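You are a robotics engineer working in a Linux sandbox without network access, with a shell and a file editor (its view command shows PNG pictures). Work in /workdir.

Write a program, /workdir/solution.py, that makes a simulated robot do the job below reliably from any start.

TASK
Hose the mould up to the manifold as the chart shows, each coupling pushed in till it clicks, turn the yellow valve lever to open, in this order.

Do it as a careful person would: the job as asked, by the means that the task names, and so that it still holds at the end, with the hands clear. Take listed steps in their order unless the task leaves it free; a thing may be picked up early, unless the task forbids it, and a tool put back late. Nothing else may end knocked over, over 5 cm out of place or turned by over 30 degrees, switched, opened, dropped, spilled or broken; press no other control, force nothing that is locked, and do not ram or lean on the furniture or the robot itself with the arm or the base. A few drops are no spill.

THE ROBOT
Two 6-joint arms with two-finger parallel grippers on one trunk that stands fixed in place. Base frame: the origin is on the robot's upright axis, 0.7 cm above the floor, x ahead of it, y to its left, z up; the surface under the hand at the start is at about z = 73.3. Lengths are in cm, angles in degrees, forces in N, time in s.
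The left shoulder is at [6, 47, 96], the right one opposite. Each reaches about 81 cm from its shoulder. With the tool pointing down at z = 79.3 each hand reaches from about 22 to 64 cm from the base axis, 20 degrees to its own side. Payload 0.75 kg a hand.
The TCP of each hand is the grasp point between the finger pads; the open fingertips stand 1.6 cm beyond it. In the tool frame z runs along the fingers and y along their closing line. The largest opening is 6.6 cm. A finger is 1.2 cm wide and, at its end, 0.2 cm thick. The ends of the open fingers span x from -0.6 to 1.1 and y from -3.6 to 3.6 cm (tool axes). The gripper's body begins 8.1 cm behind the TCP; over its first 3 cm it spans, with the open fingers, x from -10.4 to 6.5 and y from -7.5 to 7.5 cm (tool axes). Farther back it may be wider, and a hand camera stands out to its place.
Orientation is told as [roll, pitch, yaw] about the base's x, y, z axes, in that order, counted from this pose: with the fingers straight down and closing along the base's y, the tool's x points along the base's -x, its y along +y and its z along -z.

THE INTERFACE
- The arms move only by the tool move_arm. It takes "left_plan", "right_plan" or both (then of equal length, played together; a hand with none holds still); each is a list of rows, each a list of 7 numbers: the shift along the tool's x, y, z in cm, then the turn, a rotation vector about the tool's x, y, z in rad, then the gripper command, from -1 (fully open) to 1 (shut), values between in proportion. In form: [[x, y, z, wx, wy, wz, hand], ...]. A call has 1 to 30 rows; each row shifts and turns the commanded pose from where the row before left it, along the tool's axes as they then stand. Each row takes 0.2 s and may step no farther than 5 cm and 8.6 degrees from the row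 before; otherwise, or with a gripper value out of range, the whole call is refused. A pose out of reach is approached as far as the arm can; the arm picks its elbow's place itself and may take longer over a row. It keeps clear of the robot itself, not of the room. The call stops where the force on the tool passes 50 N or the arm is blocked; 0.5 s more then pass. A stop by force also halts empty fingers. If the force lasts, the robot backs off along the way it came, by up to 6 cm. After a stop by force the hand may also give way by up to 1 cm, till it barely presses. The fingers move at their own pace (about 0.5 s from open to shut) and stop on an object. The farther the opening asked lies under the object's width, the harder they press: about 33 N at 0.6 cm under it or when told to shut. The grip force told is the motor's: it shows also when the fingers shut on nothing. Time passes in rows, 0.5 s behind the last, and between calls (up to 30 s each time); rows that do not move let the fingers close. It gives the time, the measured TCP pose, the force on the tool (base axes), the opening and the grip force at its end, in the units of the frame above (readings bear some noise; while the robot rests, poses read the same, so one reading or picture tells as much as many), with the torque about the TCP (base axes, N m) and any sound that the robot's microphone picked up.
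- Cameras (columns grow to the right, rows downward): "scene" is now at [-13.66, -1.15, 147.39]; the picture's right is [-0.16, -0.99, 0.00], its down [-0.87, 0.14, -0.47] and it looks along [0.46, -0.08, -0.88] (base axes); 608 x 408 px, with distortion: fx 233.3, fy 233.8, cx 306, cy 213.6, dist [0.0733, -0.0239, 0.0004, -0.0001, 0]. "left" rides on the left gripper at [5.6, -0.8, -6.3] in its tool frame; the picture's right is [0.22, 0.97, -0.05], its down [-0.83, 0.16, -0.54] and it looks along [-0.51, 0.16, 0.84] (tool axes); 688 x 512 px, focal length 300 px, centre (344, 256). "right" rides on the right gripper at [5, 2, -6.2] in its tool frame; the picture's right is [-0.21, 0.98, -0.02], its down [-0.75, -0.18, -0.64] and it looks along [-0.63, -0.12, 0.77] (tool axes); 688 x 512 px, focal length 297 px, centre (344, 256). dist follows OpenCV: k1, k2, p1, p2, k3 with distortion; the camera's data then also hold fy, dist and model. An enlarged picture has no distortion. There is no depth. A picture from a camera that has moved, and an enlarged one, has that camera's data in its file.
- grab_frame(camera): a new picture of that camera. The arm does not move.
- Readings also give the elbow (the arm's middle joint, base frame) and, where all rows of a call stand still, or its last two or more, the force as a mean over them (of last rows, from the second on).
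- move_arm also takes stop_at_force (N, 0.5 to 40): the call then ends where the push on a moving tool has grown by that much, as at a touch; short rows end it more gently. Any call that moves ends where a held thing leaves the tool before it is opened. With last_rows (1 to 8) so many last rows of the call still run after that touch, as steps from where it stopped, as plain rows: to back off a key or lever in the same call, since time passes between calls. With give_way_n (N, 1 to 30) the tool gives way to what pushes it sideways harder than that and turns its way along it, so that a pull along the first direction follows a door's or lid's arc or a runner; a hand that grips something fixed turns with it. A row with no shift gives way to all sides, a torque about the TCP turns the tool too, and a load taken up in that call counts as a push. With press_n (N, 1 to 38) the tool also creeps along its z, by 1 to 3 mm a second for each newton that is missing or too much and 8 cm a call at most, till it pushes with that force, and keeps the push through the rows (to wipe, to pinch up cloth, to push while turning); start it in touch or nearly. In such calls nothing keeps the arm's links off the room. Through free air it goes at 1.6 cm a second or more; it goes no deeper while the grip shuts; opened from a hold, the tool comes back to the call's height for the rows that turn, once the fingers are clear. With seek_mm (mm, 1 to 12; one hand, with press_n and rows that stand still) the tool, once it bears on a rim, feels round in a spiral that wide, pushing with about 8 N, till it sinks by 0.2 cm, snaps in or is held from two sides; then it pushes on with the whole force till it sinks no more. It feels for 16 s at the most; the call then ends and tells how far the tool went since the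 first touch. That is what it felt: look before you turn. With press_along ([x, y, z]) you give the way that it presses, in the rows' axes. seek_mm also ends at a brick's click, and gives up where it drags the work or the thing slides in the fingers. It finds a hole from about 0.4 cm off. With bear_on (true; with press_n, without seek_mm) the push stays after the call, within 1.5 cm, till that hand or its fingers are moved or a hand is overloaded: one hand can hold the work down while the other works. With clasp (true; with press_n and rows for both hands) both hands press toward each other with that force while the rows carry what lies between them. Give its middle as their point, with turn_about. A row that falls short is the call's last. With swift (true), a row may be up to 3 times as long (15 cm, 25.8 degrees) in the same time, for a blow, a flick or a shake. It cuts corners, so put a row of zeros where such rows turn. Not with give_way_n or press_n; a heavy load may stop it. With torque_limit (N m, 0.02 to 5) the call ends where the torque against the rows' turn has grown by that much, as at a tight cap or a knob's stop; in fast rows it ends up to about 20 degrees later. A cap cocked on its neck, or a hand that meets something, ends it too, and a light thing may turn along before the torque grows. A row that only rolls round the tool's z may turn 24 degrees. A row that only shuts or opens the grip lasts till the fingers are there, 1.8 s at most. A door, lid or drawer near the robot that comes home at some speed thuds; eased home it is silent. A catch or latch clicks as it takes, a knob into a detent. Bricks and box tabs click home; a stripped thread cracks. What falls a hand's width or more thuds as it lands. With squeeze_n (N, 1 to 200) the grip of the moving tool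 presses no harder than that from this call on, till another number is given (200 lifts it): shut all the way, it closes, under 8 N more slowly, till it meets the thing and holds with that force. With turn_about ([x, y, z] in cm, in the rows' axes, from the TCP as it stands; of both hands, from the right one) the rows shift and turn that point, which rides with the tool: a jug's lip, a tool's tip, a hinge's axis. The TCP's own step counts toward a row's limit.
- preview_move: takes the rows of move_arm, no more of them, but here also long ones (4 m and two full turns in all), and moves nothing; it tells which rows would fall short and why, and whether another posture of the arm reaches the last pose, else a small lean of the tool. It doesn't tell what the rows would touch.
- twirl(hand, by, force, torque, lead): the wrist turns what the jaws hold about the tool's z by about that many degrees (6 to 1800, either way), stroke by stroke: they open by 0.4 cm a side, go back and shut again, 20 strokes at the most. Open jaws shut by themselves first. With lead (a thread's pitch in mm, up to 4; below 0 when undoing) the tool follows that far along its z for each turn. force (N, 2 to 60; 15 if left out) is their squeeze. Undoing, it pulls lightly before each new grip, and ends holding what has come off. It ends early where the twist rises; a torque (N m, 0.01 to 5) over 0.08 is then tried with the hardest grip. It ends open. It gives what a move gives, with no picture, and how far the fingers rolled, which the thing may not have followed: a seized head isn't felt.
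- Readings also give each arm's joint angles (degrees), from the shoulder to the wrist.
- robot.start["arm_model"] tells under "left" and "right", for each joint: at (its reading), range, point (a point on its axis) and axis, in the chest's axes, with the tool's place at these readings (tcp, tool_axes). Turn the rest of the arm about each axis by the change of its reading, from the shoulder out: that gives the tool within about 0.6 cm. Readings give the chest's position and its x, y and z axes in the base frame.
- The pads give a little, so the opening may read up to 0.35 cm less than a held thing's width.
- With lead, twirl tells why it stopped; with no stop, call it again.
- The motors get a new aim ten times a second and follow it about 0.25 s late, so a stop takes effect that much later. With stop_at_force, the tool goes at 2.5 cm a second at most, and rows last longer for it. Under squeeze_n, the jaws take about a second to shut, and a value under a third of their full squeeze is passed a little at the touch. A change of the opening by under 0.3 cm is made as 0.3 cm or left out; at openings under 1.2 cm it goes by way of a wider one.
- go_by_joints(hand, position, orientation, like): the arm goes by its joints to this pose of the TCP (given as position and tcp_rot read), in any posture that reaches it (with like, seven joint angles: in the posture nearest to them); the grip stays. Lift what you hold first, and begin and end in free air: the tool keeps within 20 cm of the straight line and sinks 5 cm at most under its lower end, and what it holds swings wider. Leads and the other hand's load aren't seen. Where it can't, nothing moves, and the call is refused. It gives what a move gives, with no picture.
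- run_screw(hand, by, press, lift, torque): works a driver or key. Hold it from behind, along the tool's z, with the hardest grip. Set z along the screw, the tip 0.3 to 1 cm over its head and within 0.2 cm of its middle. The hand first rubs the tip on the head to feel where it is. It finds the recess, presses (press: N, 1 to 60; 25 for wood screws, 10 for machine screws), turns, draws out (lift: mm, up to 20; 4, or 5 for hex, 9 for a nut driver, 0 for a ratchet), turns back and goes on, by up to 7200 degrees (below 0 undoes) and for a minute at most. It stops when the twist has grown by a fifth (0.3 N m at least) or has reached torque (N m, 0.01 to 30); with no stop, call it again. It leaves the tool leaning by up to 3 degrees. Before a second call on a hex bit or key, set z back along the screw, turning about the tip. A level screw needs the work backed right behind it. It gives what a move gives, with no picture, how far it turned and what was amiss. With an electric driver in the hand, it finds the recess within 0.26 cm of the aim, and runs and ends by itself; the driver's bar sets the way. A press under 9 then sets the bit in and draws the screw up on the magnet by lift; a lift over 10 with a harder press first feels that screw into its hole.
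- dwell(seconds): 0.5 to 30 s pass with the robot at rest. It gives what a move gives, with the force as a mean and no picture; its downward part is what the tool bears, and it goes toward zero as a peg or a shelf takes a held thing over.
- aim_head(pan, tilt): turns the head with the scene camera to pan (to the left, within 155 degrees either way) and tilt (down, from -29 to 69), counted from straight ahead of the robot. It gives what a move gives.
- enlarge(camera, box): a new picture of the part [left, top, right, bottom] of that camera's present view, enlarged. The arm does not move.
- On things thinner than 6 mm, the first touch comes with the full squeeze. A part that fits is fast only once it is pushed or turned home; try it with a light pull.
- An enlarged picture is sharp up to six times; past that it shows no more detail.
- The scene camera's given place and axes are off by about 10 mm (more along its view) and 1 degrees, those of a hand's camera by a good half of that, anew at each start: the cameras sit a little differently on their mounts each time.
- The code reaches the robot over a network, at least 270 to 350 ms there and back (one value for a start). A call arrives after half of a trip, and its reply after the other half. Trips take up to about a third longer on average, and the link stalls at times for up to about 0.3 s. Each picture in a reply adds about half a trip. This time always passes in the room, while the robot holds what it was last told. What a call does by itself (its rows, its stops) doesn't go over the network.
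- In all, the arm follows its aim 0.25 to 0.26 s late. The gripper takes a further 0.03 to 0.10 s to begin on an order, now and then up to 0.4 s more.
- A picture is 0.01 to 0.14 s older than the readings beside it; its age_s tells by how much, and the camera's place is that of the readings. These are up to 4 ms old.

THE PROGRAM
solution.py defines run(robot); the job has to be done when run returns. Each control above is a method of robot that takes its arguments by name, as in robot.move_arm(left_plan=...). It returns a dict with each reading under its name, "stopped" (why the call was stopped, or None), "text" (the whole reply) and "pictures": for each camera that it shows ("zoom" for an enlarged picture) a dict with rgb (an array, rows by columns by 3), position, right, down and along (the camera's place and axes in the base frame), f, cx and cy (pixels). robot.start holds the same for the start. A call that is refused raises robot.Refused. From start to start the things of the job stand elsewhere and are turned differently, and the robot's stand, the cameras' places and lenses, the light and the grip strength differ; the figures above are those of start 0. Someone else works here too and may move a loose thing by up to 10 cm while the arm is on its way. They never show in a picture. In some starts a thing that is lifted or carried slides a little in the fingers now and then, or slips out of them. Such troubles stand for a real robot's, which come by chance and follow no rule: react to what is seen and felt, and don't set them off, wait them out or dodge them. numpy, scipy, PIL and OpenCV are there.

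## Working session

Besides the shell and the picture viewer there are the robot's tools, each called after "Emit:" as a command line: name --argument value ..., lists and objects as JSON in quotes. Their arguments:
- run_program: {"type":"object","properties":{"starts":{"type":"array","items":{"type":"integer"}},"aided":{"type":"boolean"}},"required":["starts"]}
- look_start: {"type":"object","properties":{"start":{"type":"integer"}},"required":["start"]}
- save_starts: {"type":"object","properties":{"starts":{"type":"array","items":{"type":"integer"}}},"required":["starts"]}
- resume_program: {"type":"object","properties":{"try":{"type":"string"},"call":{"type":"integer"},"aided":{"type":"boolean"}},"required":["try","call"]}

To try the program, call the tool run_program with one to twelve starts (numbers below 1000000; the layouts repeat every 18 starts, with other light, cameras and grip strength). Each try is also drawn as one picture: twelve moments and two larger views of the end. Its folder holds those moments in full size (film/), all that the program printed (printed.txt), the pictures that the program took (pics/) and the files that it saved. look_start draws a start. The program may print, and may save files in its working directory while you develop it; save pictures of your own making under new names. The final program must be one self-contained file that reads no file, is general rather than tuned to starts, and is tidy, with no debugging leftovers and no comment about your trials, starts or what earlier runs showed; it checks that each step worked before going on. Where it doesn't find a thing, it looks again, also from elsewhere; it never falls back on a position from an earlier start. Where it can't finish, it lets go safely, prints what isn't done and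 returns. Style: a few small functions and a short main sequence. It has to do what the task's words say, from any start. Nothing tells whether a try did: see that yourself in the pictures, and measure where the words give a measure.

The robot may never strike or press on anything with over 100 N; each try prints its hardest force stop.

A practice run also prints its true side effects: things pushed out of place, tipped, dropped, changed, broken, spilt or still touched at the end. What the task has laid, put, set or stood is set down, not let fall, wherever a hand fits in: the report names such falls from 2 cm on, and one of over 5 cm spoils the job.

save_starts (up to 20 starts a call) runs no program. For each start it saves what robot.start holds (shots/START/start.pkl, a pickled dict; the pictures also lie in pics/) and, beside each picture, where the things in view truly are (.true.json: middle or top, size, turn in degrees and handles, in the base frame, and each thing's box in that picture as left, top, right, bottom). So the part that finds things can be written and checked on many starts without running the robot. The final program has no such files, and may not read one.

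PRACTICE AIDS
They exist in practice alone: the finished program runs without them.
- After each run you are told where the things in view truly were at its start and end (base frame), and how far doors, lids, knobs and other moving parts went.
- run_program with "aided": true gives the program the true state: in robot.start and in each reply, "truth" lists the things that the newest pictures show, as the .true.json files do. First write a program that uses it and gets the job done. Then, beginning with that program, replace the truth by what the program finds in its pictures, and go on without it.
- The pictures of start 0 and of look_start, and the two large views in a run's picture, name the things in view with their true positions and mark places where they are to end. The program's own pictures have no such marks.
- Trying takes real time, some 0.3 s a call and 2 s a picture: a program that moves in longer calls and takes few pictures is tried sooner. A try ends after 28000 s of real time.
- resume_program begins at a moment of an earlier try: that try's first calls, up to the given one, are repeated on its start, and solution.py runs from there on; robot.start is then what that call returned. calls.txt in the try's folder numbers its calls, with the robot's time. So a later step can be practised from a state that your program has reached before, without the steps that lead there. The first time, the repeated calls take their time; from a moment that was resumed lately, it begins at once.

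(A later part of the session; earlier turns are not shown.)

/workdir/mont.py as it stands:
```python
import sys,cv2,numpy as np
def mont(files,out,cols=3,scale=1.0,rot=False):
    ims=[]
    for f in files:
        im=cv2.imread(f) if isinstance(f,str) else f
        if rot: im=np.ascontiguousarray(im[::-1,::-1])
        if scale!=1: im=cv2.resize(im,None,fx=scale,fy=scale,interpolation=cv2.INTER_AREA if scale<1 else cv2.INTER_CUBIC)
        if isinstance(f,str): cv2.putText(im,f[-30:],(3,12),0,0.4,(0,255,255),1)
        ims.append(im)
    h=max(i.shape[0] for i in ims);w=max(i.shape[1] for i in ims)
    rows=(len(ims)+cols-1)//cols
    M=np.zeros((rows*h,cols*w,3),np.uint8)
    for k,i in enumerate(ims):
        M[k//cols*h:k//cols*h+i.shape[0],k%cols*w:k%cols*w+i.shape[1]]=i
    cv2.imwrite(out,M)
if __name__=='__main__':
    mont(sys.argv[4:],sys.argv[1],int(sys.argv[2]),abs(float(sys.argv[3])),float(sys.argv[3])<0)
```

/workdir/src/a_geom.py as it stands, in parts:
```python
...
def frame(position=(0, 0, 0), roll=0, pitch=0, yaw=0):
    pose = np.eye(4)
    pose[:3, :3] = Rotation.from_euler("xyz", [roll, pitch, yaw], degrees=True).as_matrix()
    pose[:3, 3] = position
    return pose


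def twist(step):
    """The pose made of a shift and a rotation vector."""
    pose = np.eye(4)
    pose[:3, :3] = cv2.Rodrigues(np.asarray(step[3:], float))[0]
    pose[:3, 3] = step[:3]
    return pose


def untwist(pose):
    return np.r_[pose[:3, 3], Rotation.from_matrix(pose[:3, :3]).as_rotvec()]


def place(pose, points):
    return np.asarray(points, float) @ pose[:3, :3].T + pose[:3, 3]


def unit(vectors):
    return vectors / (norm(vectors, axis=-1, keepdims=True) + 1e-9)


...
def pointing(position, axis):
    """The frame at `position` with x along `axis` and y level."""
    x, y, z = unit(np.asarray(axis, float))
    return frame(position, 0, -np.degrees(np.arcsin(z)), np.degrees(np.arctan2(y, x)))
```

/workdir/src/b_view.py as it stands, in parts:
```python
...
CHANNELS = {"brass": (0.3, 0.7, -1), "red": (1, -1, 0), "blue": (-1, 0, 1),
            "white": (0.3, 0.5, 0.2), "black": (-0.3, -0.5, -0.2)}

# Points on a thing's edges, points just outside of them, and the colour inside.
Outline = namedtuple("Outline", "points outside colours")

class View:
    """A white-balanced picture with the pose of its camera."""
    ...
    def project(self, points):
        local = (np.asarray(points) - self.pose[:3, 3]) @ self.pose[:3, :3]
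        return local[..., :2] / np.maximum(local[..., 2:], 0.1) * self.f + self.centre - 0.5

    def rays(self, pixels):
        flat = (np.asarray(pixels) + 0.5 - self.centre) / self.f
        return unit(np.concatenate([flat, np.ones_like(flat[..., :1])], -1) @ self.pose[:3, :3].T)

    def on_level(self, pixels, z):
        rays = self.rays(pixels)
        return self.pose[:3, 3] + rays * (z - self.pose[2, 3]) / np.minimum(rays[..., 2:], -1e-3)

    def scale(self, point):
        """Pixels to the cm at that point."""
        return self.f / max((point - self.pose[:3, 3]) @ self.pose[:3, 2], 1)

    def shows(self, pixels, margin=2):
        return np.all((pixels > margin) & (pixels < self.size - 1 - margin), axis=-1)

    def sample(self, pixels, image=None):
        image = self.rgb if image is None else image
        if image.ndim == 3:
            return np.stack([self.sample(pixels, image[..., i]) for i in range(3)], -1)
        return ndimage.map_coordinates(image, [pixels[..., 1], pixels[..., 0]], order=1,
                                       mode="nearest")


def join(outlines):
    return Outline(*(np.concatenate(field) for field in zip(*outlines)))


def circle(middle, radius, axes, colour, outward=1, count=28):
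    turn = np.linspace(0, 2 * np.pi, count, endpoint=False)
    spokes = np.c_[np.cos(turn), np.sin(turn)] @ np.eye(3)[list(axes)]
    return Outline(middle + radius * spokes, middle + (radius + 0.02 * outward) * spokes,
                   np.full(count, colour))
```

View /workdir/tmp/a.png

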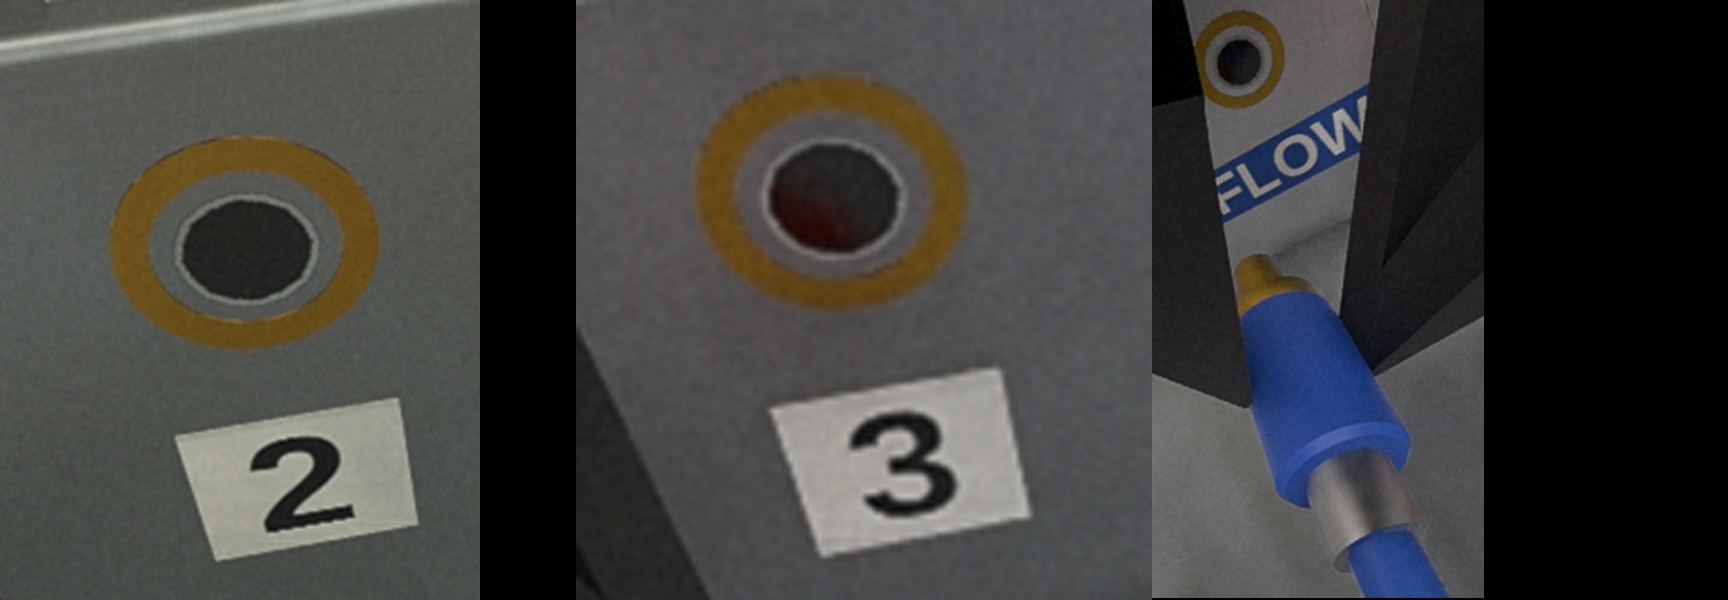

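```bash
cd /workdir; cat >> src/b_view.py <<'E'
def rectangle(middle, size, axes, colour):
    plane = np.eye(3)[list(axes)]
    sides = []
    for k, sign in product((0, 1), (-1, 1)):
        along = np.linspace(-0.4, 0.4, 4 + int(2 * size[k]))[:, None] * size[k] * plane[k]
        points = middle + along + sign * size[1 - k] / 2 * plane[1 - k]
        sides.append((points, points + 0.02 * sign * plane[1 - k], np.full(len(points), colour)))
    return join(sides)


def has_colour(rgb, colour):
    red, green, blue = np.moveaxis(rgb, -1, 0)
    top = rgb.max(-1) + 12
    if colour == "brass":
        return (green - blue > 0.2 * top) & (red > green) & (green - blue > 0.8 * (red - green))
    if colour == "red":
        return (red - green > 0.3 * top) & (green - blue < 0.45 * (red - green))
    if colour == "blue":
        return (blue - red > 0.3 * top) & (blue - green > 0.14 * top)
    return np.ptp(rgb, axis=-1) < 0.25 * top


def find_edges(view, pose, outline, reach):
    """Search across the outline; give the points found, their normals and pixels."""
    pixels = view.project(place(pose, outline.points))
    normals = unit(view.project(place(pose, outline.outside)) - pixels)
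    steps = np.arange(-np.ceil(reach) - 3, np.ceil(reach) + 3.1, 0.5)
    rgb = view.sample(pixels[:, None] + steps[:, None] * normals[:, None])
    level = np.einsum("nsc,nc->ns", rgb, np.array([CHANNELS[c] for c in outline.colours]))
    fall = -ndimage.gaussian_filter1d(level, 2, axis=1, order=1, mode="nearest") * 2
    inside = np.roll(rgb, 4, axis=1)
    fits = (fall >= np.roll(fall, 1, 1)) & (fall > np.roll(fall, -1, 1)) & (abs(steps) <= reach)
    fits &= fall > 1.5 + 0.035 * inside.max(-1)
    for colour in set(outline.colours):
        fits[outline.colours == colour] &= has_colour(inside[outline.colours == colour], colour)
    best = np.argmax(fits * fall * (1 - 0.5 * (steps / reach) ** 2), axis=1)
    rows = np.flatnonzero(fits.any(1) & view.shows(pixels, 4))
    before, peak, after = (fall[rows, best[rows] + k] for k in (-1, 0, 1))
    offset = steps[best[rows]] + 0.25 * (before - after) / (before - 2 * peak + after)
    return rows, normals[rows], pixels[rows] + offset[:, None] * normals[rows]


def fit(view, pose, outline, reach, slack, prior=None):
    """Move `pose` till the outline lies on the picture's edges.

    `outline` may be a function of the camera's place in the thing's frame; `reach` is how
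    far the search begins, and `slack` how far (cm, degrees) each freedom may be off
    `prior`. Gives the pose and, for each outline point, whether an edge lies on it.
    """
    prior = pose if prior is None else prior
    slack = np.r_[slack[:3], np.radians(slack[3:])]
    step = untwist(inv(prior) @ pose)
    first = max(2.0, reach * view.scale(pose[:3, 3]))
    for span in [*np.geomspace(first, 2, 6), 2]:
        edges = outline(place(inv(pose), view.pose[:3, 3])) if callable(outline) else outline
        rows, normals, pixels = find_edges(view, pose, edges, span)

        def misses(step):
            shown = view.project(place(prior @ twist(step), edges.points[rows]))
            return np.sum((shown - pixels) * normals, axis=1)

        def cost(step):
            miss = misses(step) / (0.3 * span)
            return np.r_[np.sign(miss) * np.sqrt(np.log1p(miss ** 2)), 2 * step / slack]

        step = least_squares(cost, step, method="lm", max_nfev=150).x
        pose = prior @ twist(step)
    hits = np.zeros(len(edges.points), bool)
    hits[rows] = abs(misses(step)) < 1.2
    return pose, hits


E
cat > dev.py <<'E'
import glob,json,pickle,sys,os
for f in sorted(glob.glob('/workdir/src/[a-y]_*.py')): exec(compile(open(f).read(),f,'exec'))
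from mont import mont
np.set_printoptions(precision=2,suppress=True,linewidth=200)
def loadpic(f):
    d=json.load(open(f[:-4]+'.json')); d['rgb']=cv2.imread(f)[...,::-1]; return d
def load(f): return View(loadpic(f))
def six(T): return np.r_[T[:3,3],Rotation.from_matrix(T[:3,:3]).as_euler('xyz',degrees=True)]
def draw(v,items,s=1,crop=None):
    im=np.clip(v.rgb[...,::-1],0,255).astype(np.uint8); im=cv2.resize(im,None,fx=s,fy=s,interpolation=cv2.INTER_CUBIC); allp=[]
    for T,o,h in items:
        if callable(o): o=o(place(inv(T),v.pose[:3,3]))
        P=(v.project(place(T,o.points))+.5)*s-.5; allp.append(P)
        if h is None or len(h)!=len(P): h=np.ones(len(P),bool)
        for p,k in zip(P,h):
            if abs(p).max()<1e4: cv2.circle(im,tuple(int(x) for x in np.round(p*8)),8,(0,255,0) if k else (255,0,255),-1,cv2.LINE_AA,3)
    if crop:
        c=np.concatenate(allp).mean(0); im=cv2.getRectSubPix(im,crop,tuple(float(x) for x in np.clip(c.round(),0,np.array(im.shape[1::-1])-1)))
    return im
def logpics(run):
    L=[l for l in pickle.load(open(run+'/log.pkl','rb')) if l[1]=='pic']
    F=[f for f in sorted(glob.glob(run+'/pics/*.png')) if '/000_' not in f]
    assert len(L)==len(F)
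    return [(f,l[0],l[3]) for f,l in zip(F,L)]
def read(l,h): return frame(l[h+'_position'],*l[h+'_tcp_rot'])
E
cat > ba1.py <<'E'
from dev import *
names='ro ri rx rh hx lz lw lh tx tz tw th'.split()
def model(g,s=5.6):
    ro,ri,rx,rh,hx,lz,lw,lh,tx,tz,tw,th=g; o=[]
    for i in range(4):
        y=(1.5-i)*s
        o+=[circle((rx,y,0),ro,(1,2),'brass'),circle((rx,y,0),ri,(1,2),'brass',-1),circle((hx,y,0),rh,(1,2),'black'),rectangle((0,y,lz),(lw,lh),(1,2),'white'),rectangle((tx,y,tz),(th,tw),(0,1),'white')]
    return join(o)
g=np.array([1.05,.75,-.03,.5,0,-2.8,2,2,1.3,2.1,2,2])
M=frame([55.3,-18.75,79.44],-1.4,1.36,22.94)
fs=['runs/003_start0/pics/013_right.png','runs/003_start0/pics/015_right.png','runs/003_start0/pics/016_zoom.png']+[f for f,h,l in logpics('runs/004_start0')[:6]]
V=[load(f) for f in fs]; Ts=[]
for v in V:
    c=[fit(v,M@frame([0,dy,dz]),model(g),.8,[2,2,2,4,4,4]) for dy in(-.7,0,.7) for dz in (-.7,0,.7)]
    Ts.append(max(c,key=lambda r:r[1].sum())[0])
for it in range(4):
    E=[find_edges(v,T,model(g),4 if it<2 else 1.5) for v,T in zip(V,Ts)]; n=len(g)
    def res(x):
        o=model(x[:n]); return np.concatenate([np.sum((v.project(place(T@twist(x[n+6*i:n+6*i+6]),o.points[e[0]]))-e[2])*e[1],1) for i,(v,T,e) in enumerate(zip(V,Ts,E))])
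    r=least_squares(res,np.r_[g,np.zeros(6*len(V))],loss='cauchy',f_scale=.5); g=r.x[:n]; Ts=[T@twist(r.x[n+6*i:n+6*i+6]) for i,T in enumerate(Ts)]
print({k:round(float(v),3) for k,v in zip(names,g)},np.median(abs(r.fun)))
true=frame([63,-14.8,78.8],0,0,24)@frame([-7.5,0,0]); ims=[]
for v,T in zip(V,Ts):
    T,h=fit(v,T,model(g),.1,[2,2,2,4,4,4]); ims.append(draw(v,[(T,model(g),h)]))
    C=inv(frame([32.21,-14.35,105.75],-.6,.6,.3))@load('runs/003_start0/pics/000_right.png').pose
    H=v.pose@inv(C)
    print(six(H),h.sum(),six(T),'E',six(inv(H)@true@inv(T)@H))
mont(ims[:6],'tmp/a.png',3,.7,True)
E
time python ba1.py
```

```text
Traceback (most recent call last):
  File "/workdir/ba1.py", line 20, in <module>
    r=least_squares(res,np.r_[g,np.zeros(6*len(V))],loss='cauchy',f_scale=.5); g=r.x[:n]; Ts=[T@twist(r.x[n+6*i:n+6*i+6]) for i,T in enumerate(Ts)]
  File "/workdir/ba1.py", line 19, in res
    o=model(x[:n]); return np.concatenate([np.sum((v.project(place(T@twist(x[n+6*i:n+6*i+6]),o.points[e[0]]))-e[2])*e[1],1) for i,(v,T,e) in enumerate(zip(V,Ts,E))])
                                                                                             ~~~~~~~~^^^^^^
IndexError: index 536 is out of bounds for axis 0 with size 536

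real	0m8.930s
user	0m9.129s
sys	0m0.068s
```

View /workdir/tmp/a.png

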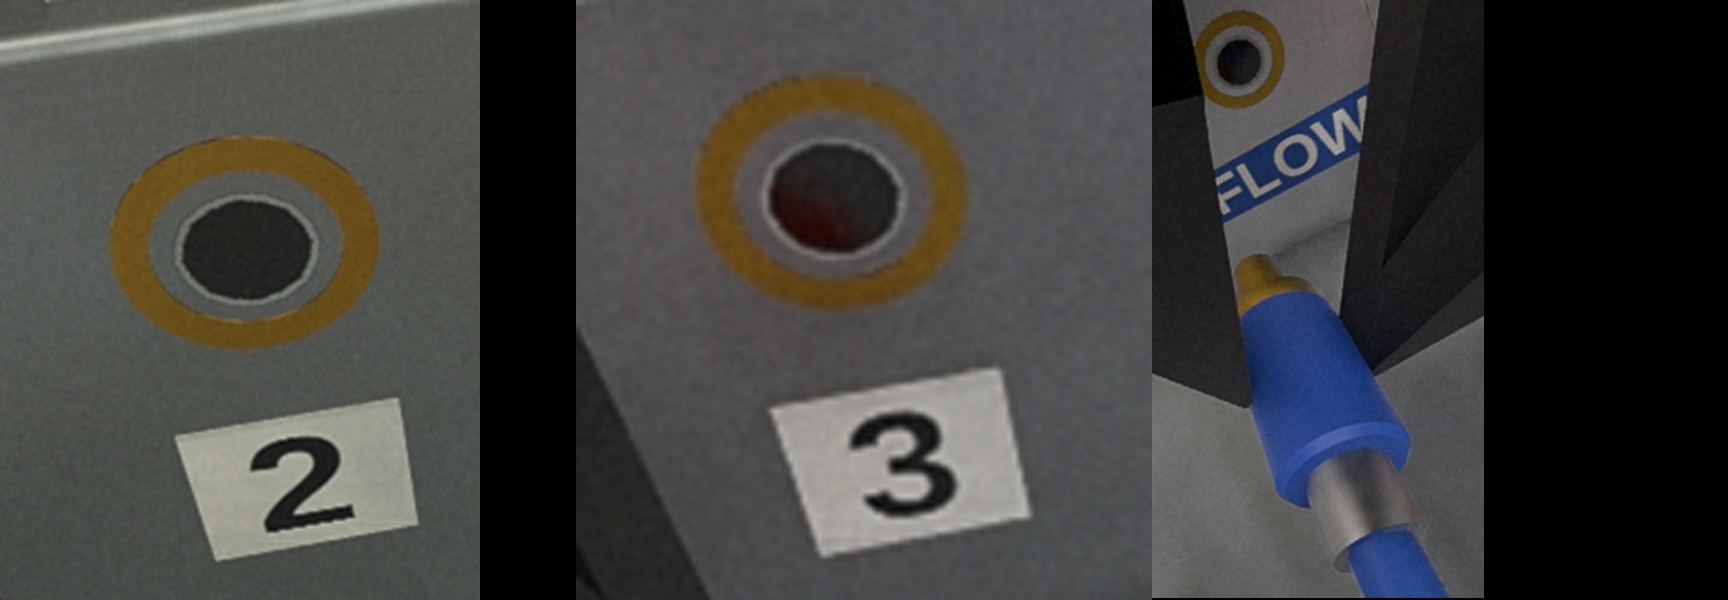

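```bash
cd /workdir; sed -i 's/np.linspace(-0.4, 0.4, 4 + int(2 \* size\[k\]))/np.linspace(-0.4, 0.4, 8)/' src/b_view.py; time python ba1.py
```

```text
{'ro': 1.046, 'ri': 0.756, 'rx': 0.017, 'rh': 0.475, 'hx': -0.003, 'lz': -2.808, 'lw': 2.018, 'lh': 1.828, 'tx': 1.438, 'tz': 2.045, 'tw': 2.026, 'th': 1.849} 0.14615247095806622
[ 44.39 -23.45  86.06  -0.13   0.31  23.64] 523 [ 55.01 -18.87  79.63  -1.11   1.45  22.92] E [ 1.3   0.15 -1.12  1.09 -1.47  1.05]
[ 51.38 -19.72  81.2   -0.05  -0.44  24.14] 317 [ 55.   -18.57  79.82  -1.09   1.65  22.88] E [ 1.29  0.09 -1.13  1.07 -1.67  1.08]
[ 51.38 -19.72  81.2   -0.05  -0.44  24.14] 266 [ 54.99 -18.57  79.83  -1.13   1.54  22.87] E [ 1.3   0.09 -1.13  1.1  -1.57  1.09]
[ 41.04 -24.27  81.66   0.15 -24.14  23.57] 575 [ 54.93 -19.12  78.75  -0.79   1.19  22.63] E [ 1.32  0.28 -0.86  1.26 -1.2   0.91]
[ 42.61 -29.25  87.18   0.84 -13.8   33.89] 525 [ 54.86 -19.06  79.    -0.3    1.46  23.05] E [ 1.37  0.01 -0.98  0.25 -1.48  0.93]
[ 40.73 -19.29  84.23   9.94 -24.79   0.1 ] 540 [ 54.84 -18.86  78.9   -1.09   1.05  22.32] E [ 1.06  0.33 -0.84  1.98 -0.39  1.  ]
[ 49.28 -24.11  80.2   -9.5  -19.92  23.77] 392 [ 55.03 -18.71  79.1   -1.05   0.94  22.27] E [ 1.19  0.25 -0.91  1.55 -1.17  1.07]
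[ 48.93 -17.76  80.22  -0.09 -20.    23.78] 415 [ 54.77 -18.76  79.17  -0.78   1.41  22.64] E [ 1.29  0.15 -0.94  1.18 -1.43  0.99]
[ 53.5  -25.57  80.23   0.27 -10.15  23.69] 285 [ 54.99 -18.45  79.43  -0.57   1.65  22.81] E [ 1.24 -0.01 -1.05  0.75 -1.65  1.06]
real	0m13.616s
user	0m17.510s
sys	0m0.092s
```

```bash
cd /workdir; python - <<'E'
s=open('src/b_view.py').read()
s=s.replace('''# Points on a thing's edges, points just outside of them, and the colour inside.
Outline = namedtuple("Outline", "points outside colours")''','''# Points on a thing's edges, the directions along and out of them, and the colour inside.
Outline = namedtuple("Outline", "points along outward colours")''')
a=s.index('def circle'); b=s.index('def has_colour')
s=s[:a]+'''def circle(middle, radius, colour, outward=1, axes=(1, 2), count=28):
    turn = np.linspace(0, 2 * np.pi, count, endpoint=False)
    plane = np.eye(3)[list(axes)]
    spokes = np.c_[np.cos(turn), np.sin(turn)] @ plane
    along = np.c_[-np.sin(turn), np.cos(turn)] @ plane
    return Outline(middle + radius * spokes, along, outward * spokes, np.full(count, colour))


def line(start, end, outward, colour, count=8):
    along = np.subtract(end, start)
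    return Outline(start + np.linspace(0.1, 0.9, count)[:, None] * along,
                   np.tile(unit(along), (count, 1)), np.tile(outward, (count, 1)),
                   np.full(count, colour))


def rectangle(middle, size, colour, axes=(1, 2)):
    a, b = np.eye(3)[list(axes)] * np.reshape(size, (2, 1)) / 2
    return join(line(middle + side - half, middle + side + half, unit(side), colour)
                for side, half in ((a, b), (-a, b), (b, a), (-b, a)))


'''+s[b:]
s=s.replace('''    normals = unit(view.project(place(pose, outline.outside)) - pixels)
''','''    along, outward = (view.project(place(pose, outline.points + 0.02 * way)) - pixels
                      for way in (outline.along, outline.outward))
    normals = unit(along[:, ::-1] * [1, -1])
    normals *= np.sign(np.sum(normals * outward, axis=1, keepdims=True))
''')
open('src/b_view.py','w').write(s)
E
cat > src/c_models.py <<'E'
def entry(eye, points, part):
    """How far on the way from `eye` to each point a part is met (1 at the point)."""
    start, end, radius, _ = part
    way = points - eye
    a = np.sum(way[:, 1:] ** 2, axis=1) + 1e-9
    b = way[:, 1:] @ eye[1:]
    root = b * b - a * (eye[1:] @ eye[1:] - radius ** 2)
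    ends = np.sort((np.array([start, end]) - eye[0]) / (way[:, :1] + 1e-9))
    first = np.maximum((-b - np.sqrt(abs(root))) / a, ends[:, 0])
    last = np.minimum((-b + np.sqrt(abs(root))) / a, ends[:, 1])
    return np.where((root > 0) & (first < last), first, np.inf)


def coupling_outline(colour, eye):
    """The edges of a coupling that show from `eye`."""
    parts = [(*part[:3], part[3] or colour) for part in COUPLING]
    seen = []
    for part in parts[:-2]:
        start, end, radius, shade = part
        edges = []
        for side in (-1, 1):
            turn = np.arctan2(eye[2], eye[1]) + side * np.arccos(min(radius / norm(eye[1:]), 1))
            out = np.array([0, np.cos(turn), np.sin(turn)])
            edges.append(line(radius * out + (start, 0, 0), radius * out + (end, 0, 0), out, shade,
                              3 + int(4 * (end - start))))
            x = end if side > 0 else start
            rim = circle((x, 0, 0), radius, shade, count=24)
            near = rim.outward @ eye > radius
            rim.outward[near] = (side, 0, 0)
            edges.append([field[near != (side * (eye[0] - x) > 0)] for field in rim])
        edges = join(edges)
        clear = np.ones(len(edges.points), bool)
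        for other in parts:
            if other is not part:
                met = entry(eye, edges.points + 0.03 * edges.outward, other)
                clear &= np.isinf(met) if other[3] == shade else met > 0.99
        seen.append([field[clear] for field in edges])
    return join(seen)


E
cat > ba2.py <<'E'
from dev import *
import dev
from functools import partial
names='s ch c rc t rt'.split()
def setg(g):
    s,ch,c,rc,t,rt=g
    dev.COUPLING=[(c,t,rt,'brass'),(s,c,rc,'brass'),(-s+ch,s-ch,.9,None),(-s,s,.9-ch,None),(-s-1.05,-s,.6,'white'),(-s-3,-s-1.05,.45,'white')]
g=np.array([1.35,.1,1.8,.8,2.9,.4]); setg(g)
A='runs/003_start0/pics/';B='runs/004_start0/pics/'
D=[(A+'075_zoom.png','blue',(1640-1238,185),(1600-1238,60),.9),(A+'015_right.png','red',(1015-619,365),(1015-619,303),.9),(A+'080_left.png','black',(937-619,850-461),(921-619,775-461),.9),
 (B+'083_right.png','blue',(1350-1032,268),(1326-1032,215),.75),(B+'087_right.png','blue',(305,630-384),(272,573-384),.75),(B+'096_right.png','blue',(1333-1032,630-384),(1303-1032,573-384),.75),(A+'080_left.png','red',(1167-619,700-461),(1171-619,662-461),.9),(B+'090_right.png','blue',(1000-516,585-384),(970-516,563-384),.75)]
V=[];Ts=[]
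for f,c,m,t,s in D:
    v=load(f); z=74.8 if '096' not in f else 77.4
    m,t=v.on_level(np.array([688,512])-np.array([m,t])/s,z); V.append(v)
    Ts.append(fit(v,pointing(m,t-m),partial(coupling_outline,c),.5,[3,3,3,1,8,15])[0])
from scipy.spatial import cKDTree
for it in range(6):
    E=[]
    for v,T,d in zip(V,Ts,D):
        o=coupling_outline(d[1],place(inv(T),v.pose[:3,3])); E.append((o,*find_edges(v,T,o,6 if it<2 else 2.5)))
    n=len(g)
    def warp(P,g1):
        def k(g): s,ch,c,rc,t,rt=g; return [-s,-s+ch,s-ch,s,c,t]
        r=norm(P.points[:,1:],axis=1); brass=P.colours=='brass'
        r1=np.where(brass,np.where(r>.6,g1[3],g1[5]),np.where(r>.899,.9,.9-g1[1]))
        return np.c_[np.interp(P.points[:,0],k(g),k(g1)),P.points[:,1:]*(r1/r)[:,None]]
    def res(x): return np.concatenate([np.sum((v.project(place(T@twist(np.r_[x[n+5*i:n+5*i+3],0,x[n+5*i+3:n+5*i+5]]),warp(e[0],x[:n])[e[1]]))-e[3])*e[2],1) for i,(v,T,e) in enumerate(zip(V,Ts,E))])
    r=least_squares(res,np.r_[g,np.zeros(5*len(V))],loss='cauchy',f_scale=.7); g=r.x[:n]; setg(g); x=r.x
    Ts=[T@twist(np.r_[x[n+5*i:n+5*i+3],0,x[n+5*i+3:n+5*i+5]]) for i,T in enumerate(Ts)]
    print({k:round(float(v),3) for k,v in zip(names,g)},np.median(abs(r.fun)))
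ims=[]
for v,T,d in zip(V,Ts,D):
    o=partial(coupling_outline,d[1]); T,h=fit(v,T,o,.1,[3,3,3,1,8,15]); print(six(T),h.mean()); ims.append(draw(v,[(T,o,h)],80/v.scale(T[:3,3]),(300,400)))
mont(ims,'tmp/a.png',4,1,True)
E
time python ba2.py
```

```text
{'s': 1.274, 'ch': 0.053, 'c': 1.731, 'rc': 0.793, 't': 2.961, 'rt': 0.409} 0.17438183574080393
{'s': 1.266, 'ch': 0.041, 'c': 1.719, 'rc': 0.808, 't': 2.976, 'rt': 0.412} 0.1877915470508105
{'s': 1.261, 'ch': 0.035, 'c': 1.721, 'rc': 0.806, 't': 2.974, 'rt': 0.412} 0.1791451260820779
{'s': 1.253, 'ch': 0.023, 'c': 1.725, 'rc': 0.806, 't': 2.982, 'rt': 0.413} 0.17611923179232875
{'s': 1.236, 'ch': 0.0, 'c': 1.729, 'rc': 0.805, 't': 2.987, 'rt': 0.413} 0.17029221015417081
{'s': 1.237, 'ch': 0.0, 'c': 1.731, 'rc': 0.806, 't': 2.989, 'rt': 0.413} 0.15989922207102522
[ 39.49 -27.96  75.31   0.06   2.11  -6.78] 0.8925619834710744
[ 49.36 -22.54  75.2    0.04   2.1   -1.52] 0.9834710743801653
[40.08  7.1  75.23 -0.07 -0.52 31.86] 0.9389312977099237
[ 39.48 -28.01  74.93  -0.01   2.51  -7.3 ] 0.9473684210526315
[ 39.56 -27.3   74.93  -0.03   2.59  -2.06] 0.8
[42.96  5.19 77.3   0.01  1.83 11.1 ] 0.7927927927927928
[ 48.99  -1.76  75.41  -0.02   2.29 -11.34] 0.9646017699115044
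[ 41.52 -44.33  75.31  -0.1    2.18 -12.81] 0.923728813559322
real	0m2.791s
user	0m4.132s
sys	0m0.162s
```

View /workdir/tmp/a.png

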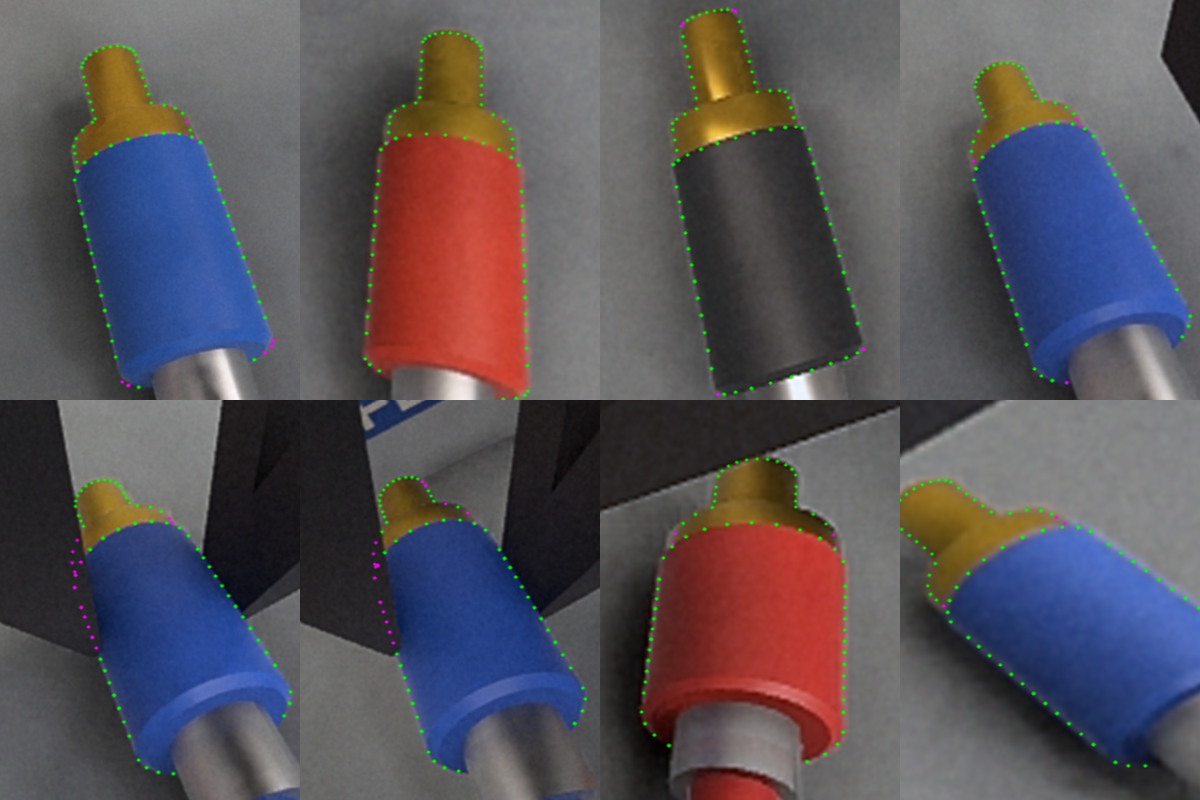

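```bash
cd /workdir; cat > ba3.py <<'E'
from dev import *
names='xa xb dy z fx th rx ry'.split()
def model(g,op):
    xa,xb,dy,z,fx,th,rx,ry=g; o=[]
    for s in(-1,1):
        y=op/2+dy
        o+=[line((xa,s*y,z),(xa+fx*3,s*y,z+3),(1,0,0),'black',14),line((xb,s*y,z),(xa,s*y,z),(0,0,-1),'black'),line((xb,s*(y+th),z),(xb+rx*2,s*(y+th+ry*2),z+2),(-1,0,0),'black',14)]
    return join(o)
d=pickle.load(open('shots/0/start.pkl','rb')); C=inv(read(d,'right'))@View(d['pictures']['right']).pose
L=logpics('runs/004_start0'); S=[L[i] for i in (1,7,8,9,10)]
V=[load(f) for f,h,l in S]; O=[l['right_opening'] for f,h,l in S]
for v in V: v.pose=C
v=V[-1]
for s,pts in((1,[(1254,232),(1257,261),(1150,0),(1032,223)]),(-1,[(1379,207),(1393,229),(1428,0),(1548,135)])):
    r=v.rays(np.array([688,512])-(np.array(pts)-[1032,0])/.75); print((C[:3,3]+r*(s*2.25-C[1,3])/r[:,1:2]).round(2).tolist())
E
python ba3.py
```

```text
[[-2.92, 2.25, 2.66], [-3.52, 2.25, 2.81], [-3.82, 2.25, 5.91], [-4.76, 2.25, 5.86]]
[[-0.8, -2.25, -0.91], [-1.82, -2.25, -0.84], [0.52, -2.25, 4.95], [-3.11, -2.25, 4.02]]
```

```bash
cd /workdir; python - <<'E'
s=open('ba3.py').read(); s=s[:s.index('v=V[-1]')]+'''
v=V[-1]
obs=[(6.6,1,0,(191,239)),(6.6,1,1,(191,269)),(6.6,-1,0,(374,202)),(6.6,-1,1,(390,223)),(4.5,1,0,(222,232)),(4.5,1,1,(225,261)),(4.5,-1,0,(347,207)),(4.5,-1,1,(361,229)),(0,1,1,(295,244)),(1.67,1,1,(268,252))]
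r=least_squares(lambda x:np.concatenate([v.project(x[:3]+np.array([x[3] if k else .6,s*(o/2+x[4]),-1.6]))-(np.array([688,512])-np.array(p)/.75) for o,s,k,p in obs]),[0,0,0,-.6,0]); print(r.x,r.fun.std())
T=frame(r.x[:3]); g=np.array([.6,r.x[3],r.x[4],-1.6,.2,.1,-.25,.5])
r=least_squares(lambda x:np.concatenate([v.project(place(T,P))-(np.array([688,512])-np.array(p)/.75) for P,p in [((.6+x[0]*x[3],2.25+g[2],-1.6+x[3]),(118,0)),((.6+x[0]*x[4],-2.25-g[2],-1.6+x[4]),(396,0)),((g[1]+x[1]*x[5],2.35+g[2]+x[2]*x[5],-1.6+x[5]),(0,223)),((g[1]+x[1]*x[6],-2.35-g[2]-x[2]*x[6],-1.6+x[6]),(516,135))]]),[.2,-.25,.5,4,4,3,3]);print(r.x)
g[[4,6,7]]=r.x[:3]
free=[1,2,4,5,6,7]
for it in range(5):
    E=[find_edges(v,T,model(g,o),6 if it<3 else 2) for v,o in zip(V,O)]
    def G(x): h=g.copy(); h[free]=x[6:]; return h
    def res(x): return np.concatenate([np.sum((v.project(place(T@twist(x[:6]),model(G(x),o).points[e[0]]))-e[2])*e[1],1) for v,o,e in zip(V,O,E)]+[untwist(T@twist(x[:6]))[3:]*300])
    r=least_squares(res,np.r_[np.zeros(6),g[free]],loss='cauchy',f_scale=.5); g=G(r.x); T=T@twist(r.x[:6])
print({k:round(float(v),3) for k,v in zip(names,g)},np.median(abs(r.fun)),six(T))
ims=[draw(v,[(T,model(g,o),None)]) for v,o in zip(V[::4],O[::4])]; X=[]
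for s in range(20):
    d=pickle.load(open(f'shots/{s}/start.pkl','rb'))
    for h in('left','right'):
        v=View(d['pictures'][h]); v.pose=inv(read(d,h))@v.pose
        c=[fit(v,frame(p),model(g,6.6),.7,[2,2,2,.1,.1,.1]) for p in [(0,0,0),(-.7,0,.7),(.7,0,-.7)]]
        T,k=max(c,key=lambda r:r[1].sum()); X.append(np.r_[six(T)[:3],k.mean(),c[0][1].mean()])
X=np.array(X); print(X.reshape(20,-1)); print(X[::2].mean(0),X[1::2].mean(0),X.std(0))
mont(ims,'tmp/a.png',2,.8,True)
'''
open('ba3.py','w').write(s)
E
python ba3.py
```

```text
[-1.6   0.23  1.01 -0.4   0.05] 1.1393331665838735
[0.18 0.27 1.61 6.01 5.59 2.68 2.6 ]
{'xa': 0.6, 'xb': 0.582, 'dy': 0.055, 'z': -1.6, 'fx': 0.149, 'th': 2.284, 'rx': -1.214, 'ry': -1.89} 0.2755251976331976 [-1.54  0.3   0.84 -3.48  0.    0.03]
[[ 0.08 -0.43  0.88  0.71  0.71 -1.48  0.32  0.68  0.18  0.15]
 [-0.73 -0.13 -0.71  0.42  0.33 -1.14 -0.18  0.38  0.54  0.26]
 [-0.43  0.16  1.11  0.33  0.33 -0.36 -0.19  0.84  0.53  0.5 ]
 [-0.65 -0.25  0.51  0.6   0.6  -0.33  0.56 -0.3   0.65  0.65]
 [ 0.34  0.29 -0.68  0.56  0.54  0.15  0.   -0.21  0.46  0.46]
 [-0.59 -0.05  0.11  0.56  0.56 -0.64 -0.5   1.77  0.29  0.17]
 [-0.68  0.57  0.52  0.51  0.51 -0.8  -0.22 -0.67  0.64  0.46]
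 [-1.04 -0.17  1.    0.46  0.46 -0.32 -0.19  0.08  0.5   0.5 ]
 [-0.07 -0.24  0.07  0.65  0.65 -0.66  0.48  0.64  0.69  0.47]
 [-0.09 -0.35 -0.47  0.57  0.57 -0.1   0.24  0.37  0.61  0.61]
 [-1.18  0.13  0.52  0.38  0.28 -0.55  0.57  1.08  0.67  0.46]
 [ 0.21  0.09 -0.55  0.43  0.39 -0.41 -0.4  -0.52  0.58  0.58]
 [-0.64 -0.22  2.43  0.53  0.53 -0.67 -0.8  -0.11  0.68  0.68]
 [-0.88  0.31 -0.56  0.56  0.47 -0.63 -0.02 -0.05  0.65  0.65]
 [ 0.21 -0.02  0.11  0.53  0.47 -0.38  0.28  0.5   0.64  0.57]
 [ 0.54 -0.12 -0.9   0.61  0.61  0.3   0.28 -0.46  0.5   0.49]
 [-0.02 -0.16 -0.29  0.46  0.44 -0.28  1.01  0.15  0.47  0.32]
 [-0.03  0.04  0.26  0.49  0.49 -0.92  0.25  0.05  0.57  0.5 ]
 [ 0.75  0.4   0.74  0.5   0.42 -0.14  0.3   1.01  0.57  0.56]
 [-0.47  0.02  2.27  0.33  0.33  0.2   0.19 -0.71  0.57  0.49]]
[-0.27 -0.01  0.32  0.51  0.48] [-0.46  0.1   0.23  0.55  0.48] [0.49 0.35 0.78 0.11 0.13]
```

View /workdir/tmp/a.png

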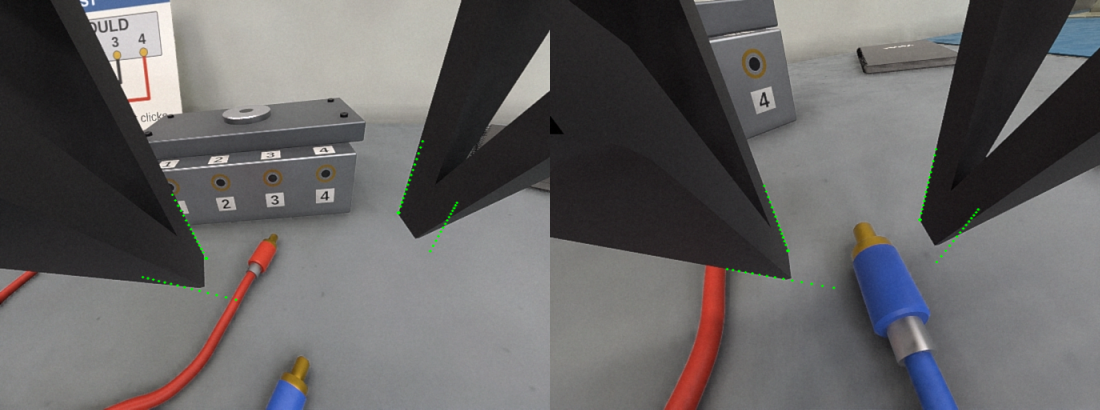

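```bash
cd /workdir; cat > ba3b.py <<'E'
from dev import *
d=pickle.load(open('shots/0/start.pkl','rb')); C=inv(read(d,'right'))@View(d['pictures']['right']).pose
L=logpics('runs/004_start0'); S=[L[i] for i in (1,8,9,10)]
names='xa xb dy z fx th rx ry'.split()
def model(g,op):
    xa,xb,dy,z,fx,th,rx,ry=g; o=[]
    for s in(-1,1):
        y=op/2+dy
        o+=[line((xa,s*y,z),(xa+fx*3,s*y,z+3),(1,0,0),'black',14),line((xb,s*y,z),(xa,s*y,z),(0,0,-1),'black'),line((xb,s*(y+th),z),(xb+rx*1.5,s*(y+th+ry*1.5),z+1.5),(-1,0,0),'black',14)]
    return join(o)
V=[load(f) for f,h,l in S]; O=[l['right_opening'] for f,h,l in S]
for v in V: v.pose=C
T=frame([-1.6,.23,1.01])
ims=[]
for v,o in zip(V[::3],O[::3]):
    ims.append(draw(v,[(T,model([.6,-.4,.05,-1.6,.16,.2,rx,ry],o),None) for rx,ry in[(-.16,.6),(-.3,.6)]]))
mont([np.clip(i*1.8,0,255).astype(np.uint8) for i in ims],'tmp/a.png',2,1,True)
E
python ba3b.py
```

```text
(no output)
```

View /workdir/tmp/a.png

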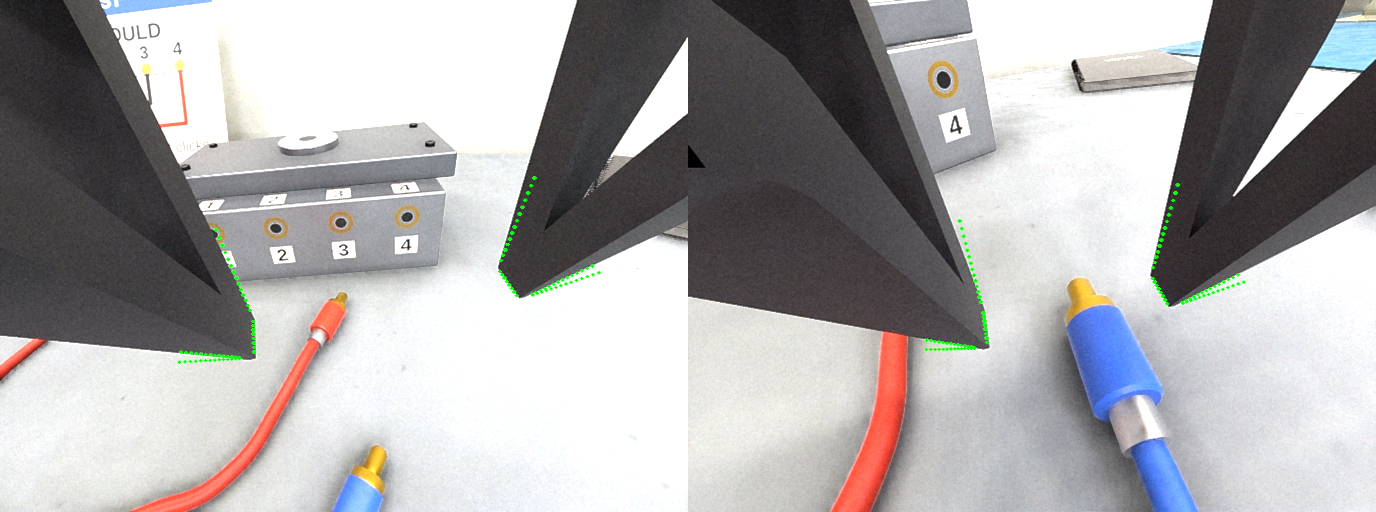

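```bash
cd /workdir; cat > ba3c.py <<'E'
from dev import *
names='xa xb dy za zb fx fy th rx ry'.split()
def model(g,op):
    xa,xb,dy,za,zb,fx,fy,th,rx,ry=g; o=[]
    for s in(-1,1):
        y=op/2+dy
        o+=[line((xa,s*y,za),(xa+fx*3,s*(y+3*fy),za+3),(1,0,0),'black',14),line((xb,s*y,zb),(xa,s*y,za),(0,0,-1),'black'),line((xb,s*(y+th),zb),(xb+rx*2,s*(y+th+ry*2),zb+2),(-1,0,0),'black',14)]
    return join(o)
g=np.array([.6,-.4,.05,-1.6,-1.6,.18,.03,.1,-.05,.7])
def corners(v):
    lum=cv2.GaussianBlur(v.rgb.max(2),(0,0),1.5); dark=cv2.GaussianBlur((lum<72).astype(np.float32),(0,0),3)
    o=model(g,6.6); S=np.array(list(product(np.arange(-1.2,1.21,.1),np.arange(-1.2,1.21,.1),np.arange(-2.6,2.61,.2))))@v.pose[:3,:3].T
    P=o.points[::3]; W=o.outward[::3]
    sc=(v.sample(v.project(S[:,None]+P-.25*W),dark)-v.sample(v.project(S[:,None]+P+.25*W),dark)).mean(1)
    return frame(S[sc.argmax()]),sc.max()
V=[];O=[];K=[];Ts=[]
for s in range(20):
    d=pickle.load(open(f'shots/{s}/start.pkl','rb'))
    for h in('left','right'):
        v=View(d['pictures'][h]); v.pose=inv(read(d,h))@v.pose; V.append(v);O.append(6.6);K.append(len(Ts))
        T,sc=corners(v); Ts.append(fit(v,T,model(g,6.6),.2,[2,2,2,.1,.1,.1])[0]); print(round(sc,2),end=' ')
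L=logpics('runs/004_start0')
for i in (1,7,8,9,10):
    v=load(L[i][0]); v.pose=V[1].pose; V.append(v); O.append(L[i][2]['right_opening']); K.append(1)
X=np.array([untwist(T) for T in Ts]); n=len(g); g0=g.copy()
for it in range(4):
    E=[find_edges(v,twist(X[k]),model(g,o),7 if it<2 else 2) for v,o,k in zip(V,O,K)]
    def res(x):
        X=x[n:].reshape(-1,6); M={o:model(x[:n],o) for o in set(O)}
        m=np.concatenate([np.sum((v.project(place(twist(X[k]),M[o].points[e[0]]))-e[2])*e[1],1) for v,o,e,k in zip(V,O,E,K)])/(2 if it<2 else .6)
        return np.r_[np.sign(m)*np.sqrt(np.log1p(m*m)),(X/[.6,.6,.6,.01,.01,.01]).ravel(),(x[:n]-g0)/.3]
    r=least_squares(res,np.r_[g,X.ravel()],max_nfev=12); g=r.x[:n]; X=r.x[n:].reshape(-1,6)
    print({k:round(float(v),3) for k,v in zip(names,g)},np.median(abs(r.fun)))
print(X.mean(0)*[1,1,1,57,57,57],X.std(0)*[1,1,1,57,57,57],six(twist(X[1])),six(twist(X[0])))
print(np.array([fit(v,twist(X[k]),model(g,o),.1,[2,2,2,.5,.5,.5])[1].mean() for v,o,k in zip(V,O,K)]))
print(np.std([x[:3]@v.pose[:3,:3] for x,v in zip(X,V)],0))
E
time python ba3c.py
```

```text
0.77 0.84 0.76 0.7 0.78 0.58 0.74 0.75 0.7 0.72 0.73 0.76 0.83 0.72 0.73 0.78 0.82 0.87 0.7 0.81 0.79 0.83 0.74 0.76 0.78 0.69 0.67 0.68 0.78 0.82 0.66 0.67 0.74 0.82 0.74 0.81 0.8 0.83 0.72 0.68 {'xa': 0.112, 'xb': -0.852, 'dy': -0.01, 'za': -1.39, 'zb': -1.373, 'fx': 0.315, 'fy': 0.08, 'th': 0.22, 'rx': -0.222, 'ry': 0.407} 0.06604440446394619
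{'xa': 0.123, 'xb': -0.861, 'dy': -0.005, 'za': -1.395, 'zb': -1.389, 'fx': 0.351, 'fy': 0.094, 'th': 0.192, 'rx': -0.2, 'ry': 0.442} 0.06160566853907302
{'xa': 0.121, 'xb': -0.86, 'dy': -0.006, 'za': -1.393, 'zb': -1.388, 'fx': 0.351, 'fy': 0.094, 'th': 0.197, 'rx': -0.205, 'ry': 0.429} 0.15200921534780829
{'xa': 0.121, 'xb': -0.86, 'dy': -0.006, 'za': -1.393, 'zb': -1.388, 'fx': 0.35, 'fy': 0.094, 'th': 0.198, 'rx': -0.205, 'ry': 0.429} 0.15063148946238933
[-0.09  0.03  0.04 -0.05  0.    0.02] [0.52 0.34 0.56 0.31 0.28 0.34] [-1.18  0.25  0.88 -0.52  0.05  0.3 ] [ 0.45 -0.41  0.81 -0.17  0.09 -0.67]
[1.   0.99 0.99 1.   0.99 0.96 1.   1.   0.96 1.   0.97 0.99 1.   0.99 0.99 1.   1.   1.   1.   0.99 0.94 0.99 0.97 1.   0.99 0.97 0.97 0.96 0.99 1.   0.99 1.   0.99 0.99 0.96 1.   1.   1.   1.
 1.   0.99 0.69 0.89 1.   1.  ]
[0.36 0.38 0.65]
real	0m22.291s
user	0m27.930s
sys	0m0.496s
```

```bash
cd /workdir; cat > ba4.py <<'E'
from dev import *
names='ro ri rh ly lz lw lh sx sy sz sw sh'.split()
def model(g,s=3):
    ro,ri,rh,ly,lz,lw,lh,sx,sy,sz,sw,sh=g; o=[]
    for k,c in((1,'red'),(-1,'blue')):
        y=k*s
        o+=[circle((0,y,0),ro,'brass'),circle((0,y,0),ri,'brass',-1),circle((0,y,0),rh,'black'),rectangle((0,k*ly,lz),(lw,lh),c)]
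    return join(o+[rectangle((sx,sy,sz),(sh,sw),'white',(0,1))])
g=np.array([1.05,.75,.475,3,-2.6,5,1.33,1,3.6,2.1,2.2,1])
A='runs/003_start0/pics/'
V=[load(A+f) for f in('080_left.png','078_left.png')]; Ts=[frame([50.81,8,80.34],-3.3,5.9,3.2),frame([49.99,7.58,81.03],-2.55,1.6,4.9)]
for s,piv,y in((6,[51.8,5.6,83.3],0),(8,[53,8.7,82.6],6.3)):
    v=load(f'runs/005_start{s}/pics/007_zoom.png'); V.append(v)
    p=v.on_level(np.array([[404,113]] if s==6 else [[353,89]]),piv[2]-4)[0]; Ts.append(frame(p,0,0,y))
Ts=[fit(v,T,model(g),.3,[3,3,3,3,3,3])[0] for v,T in zip(V,Ts)]
for it in range(4):
    E=[find_edges(v,T,model(g),4 if it<2 else 1.5) for v,T in zip(V,Ts)]; n=len(g)
    def res(x):
        o=model(x[:n]); return np.concatenate([np.sum((v.project(place(T@twist(x[n+6*i:n+6*i+6]),o.points[e[0]]))-e[2])*e[1],1) for i,(v,T,e) in enumerate(zip(V,Ts,E))])
    r=least_squares(res,np.r_[g,np.zeros(6*len(V))],loss='cauchy',f_scale=.5); g=r.x[:n]; Ts=[T@twist(r.x[n+6*i:n+6*i+6]) for i,T in enumerate(Ts)]
print({k:round(float(v),3) for k,v in zip(names,g)},np.median(abs(r.fun)))
ims=[]
for v,T in zip(V,Ts):
    T,h=fit(v,T,model(g),.1,[2,2,2,4,4,4]); print(six(T),h.mean())
def ortho(v,T,z,x0,x1,w,s=20):
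    X,Y=np.meshgrid(np.arange(x1,x0,-1/s),np.arange(w,-w,-1/s),indexing='ij')
    im=np.clip(v.sample(v.project(place(T,np.stack([X,Y,X*0+z],-1))))[...,::-1],0,255).astype(np.uint8).copy()
    for x in range(x0,x1):
        for y in range(-w,w): cv2.circle(im,(int((w-y)*s),int((x1-x)*s)),2 if x%5==0 and y%5==0 else 0,(0,255,0) if x or y else (0,0,255),-1)
    return im
mont([ortho(V[1],Ts[1],z,-3,10,10) for z in(2.05,5.3,-4.6)],'tmp/a.png',3)
E
python ba4.py
```

```text
{'ro': 0.987, 'ri': 0.701, 'rh': 0.457, 'ly': 3.004, 'lz': -2.642, 'lw': 5.059, 'lh': 1.52, 'sx': 0.449, 'sy': 3.58, 'sz': 2.25, 'sw': 2.263, 'sh': 1.056} 0.18311906369704684
[50.76  7.96 80.29 -1.96  0.61  5.26] 0.9166666666666666
[50.23  7.58 80.76 -1.85  0.96  5.18] 0.9507575757575758
[45.25  7.03 82.09 -0.7   0.55 -0.  ] 0.928030303030303
[46.75 12.03 84.19  1.28 -0.65  6.27] 0.9356060606060606
```

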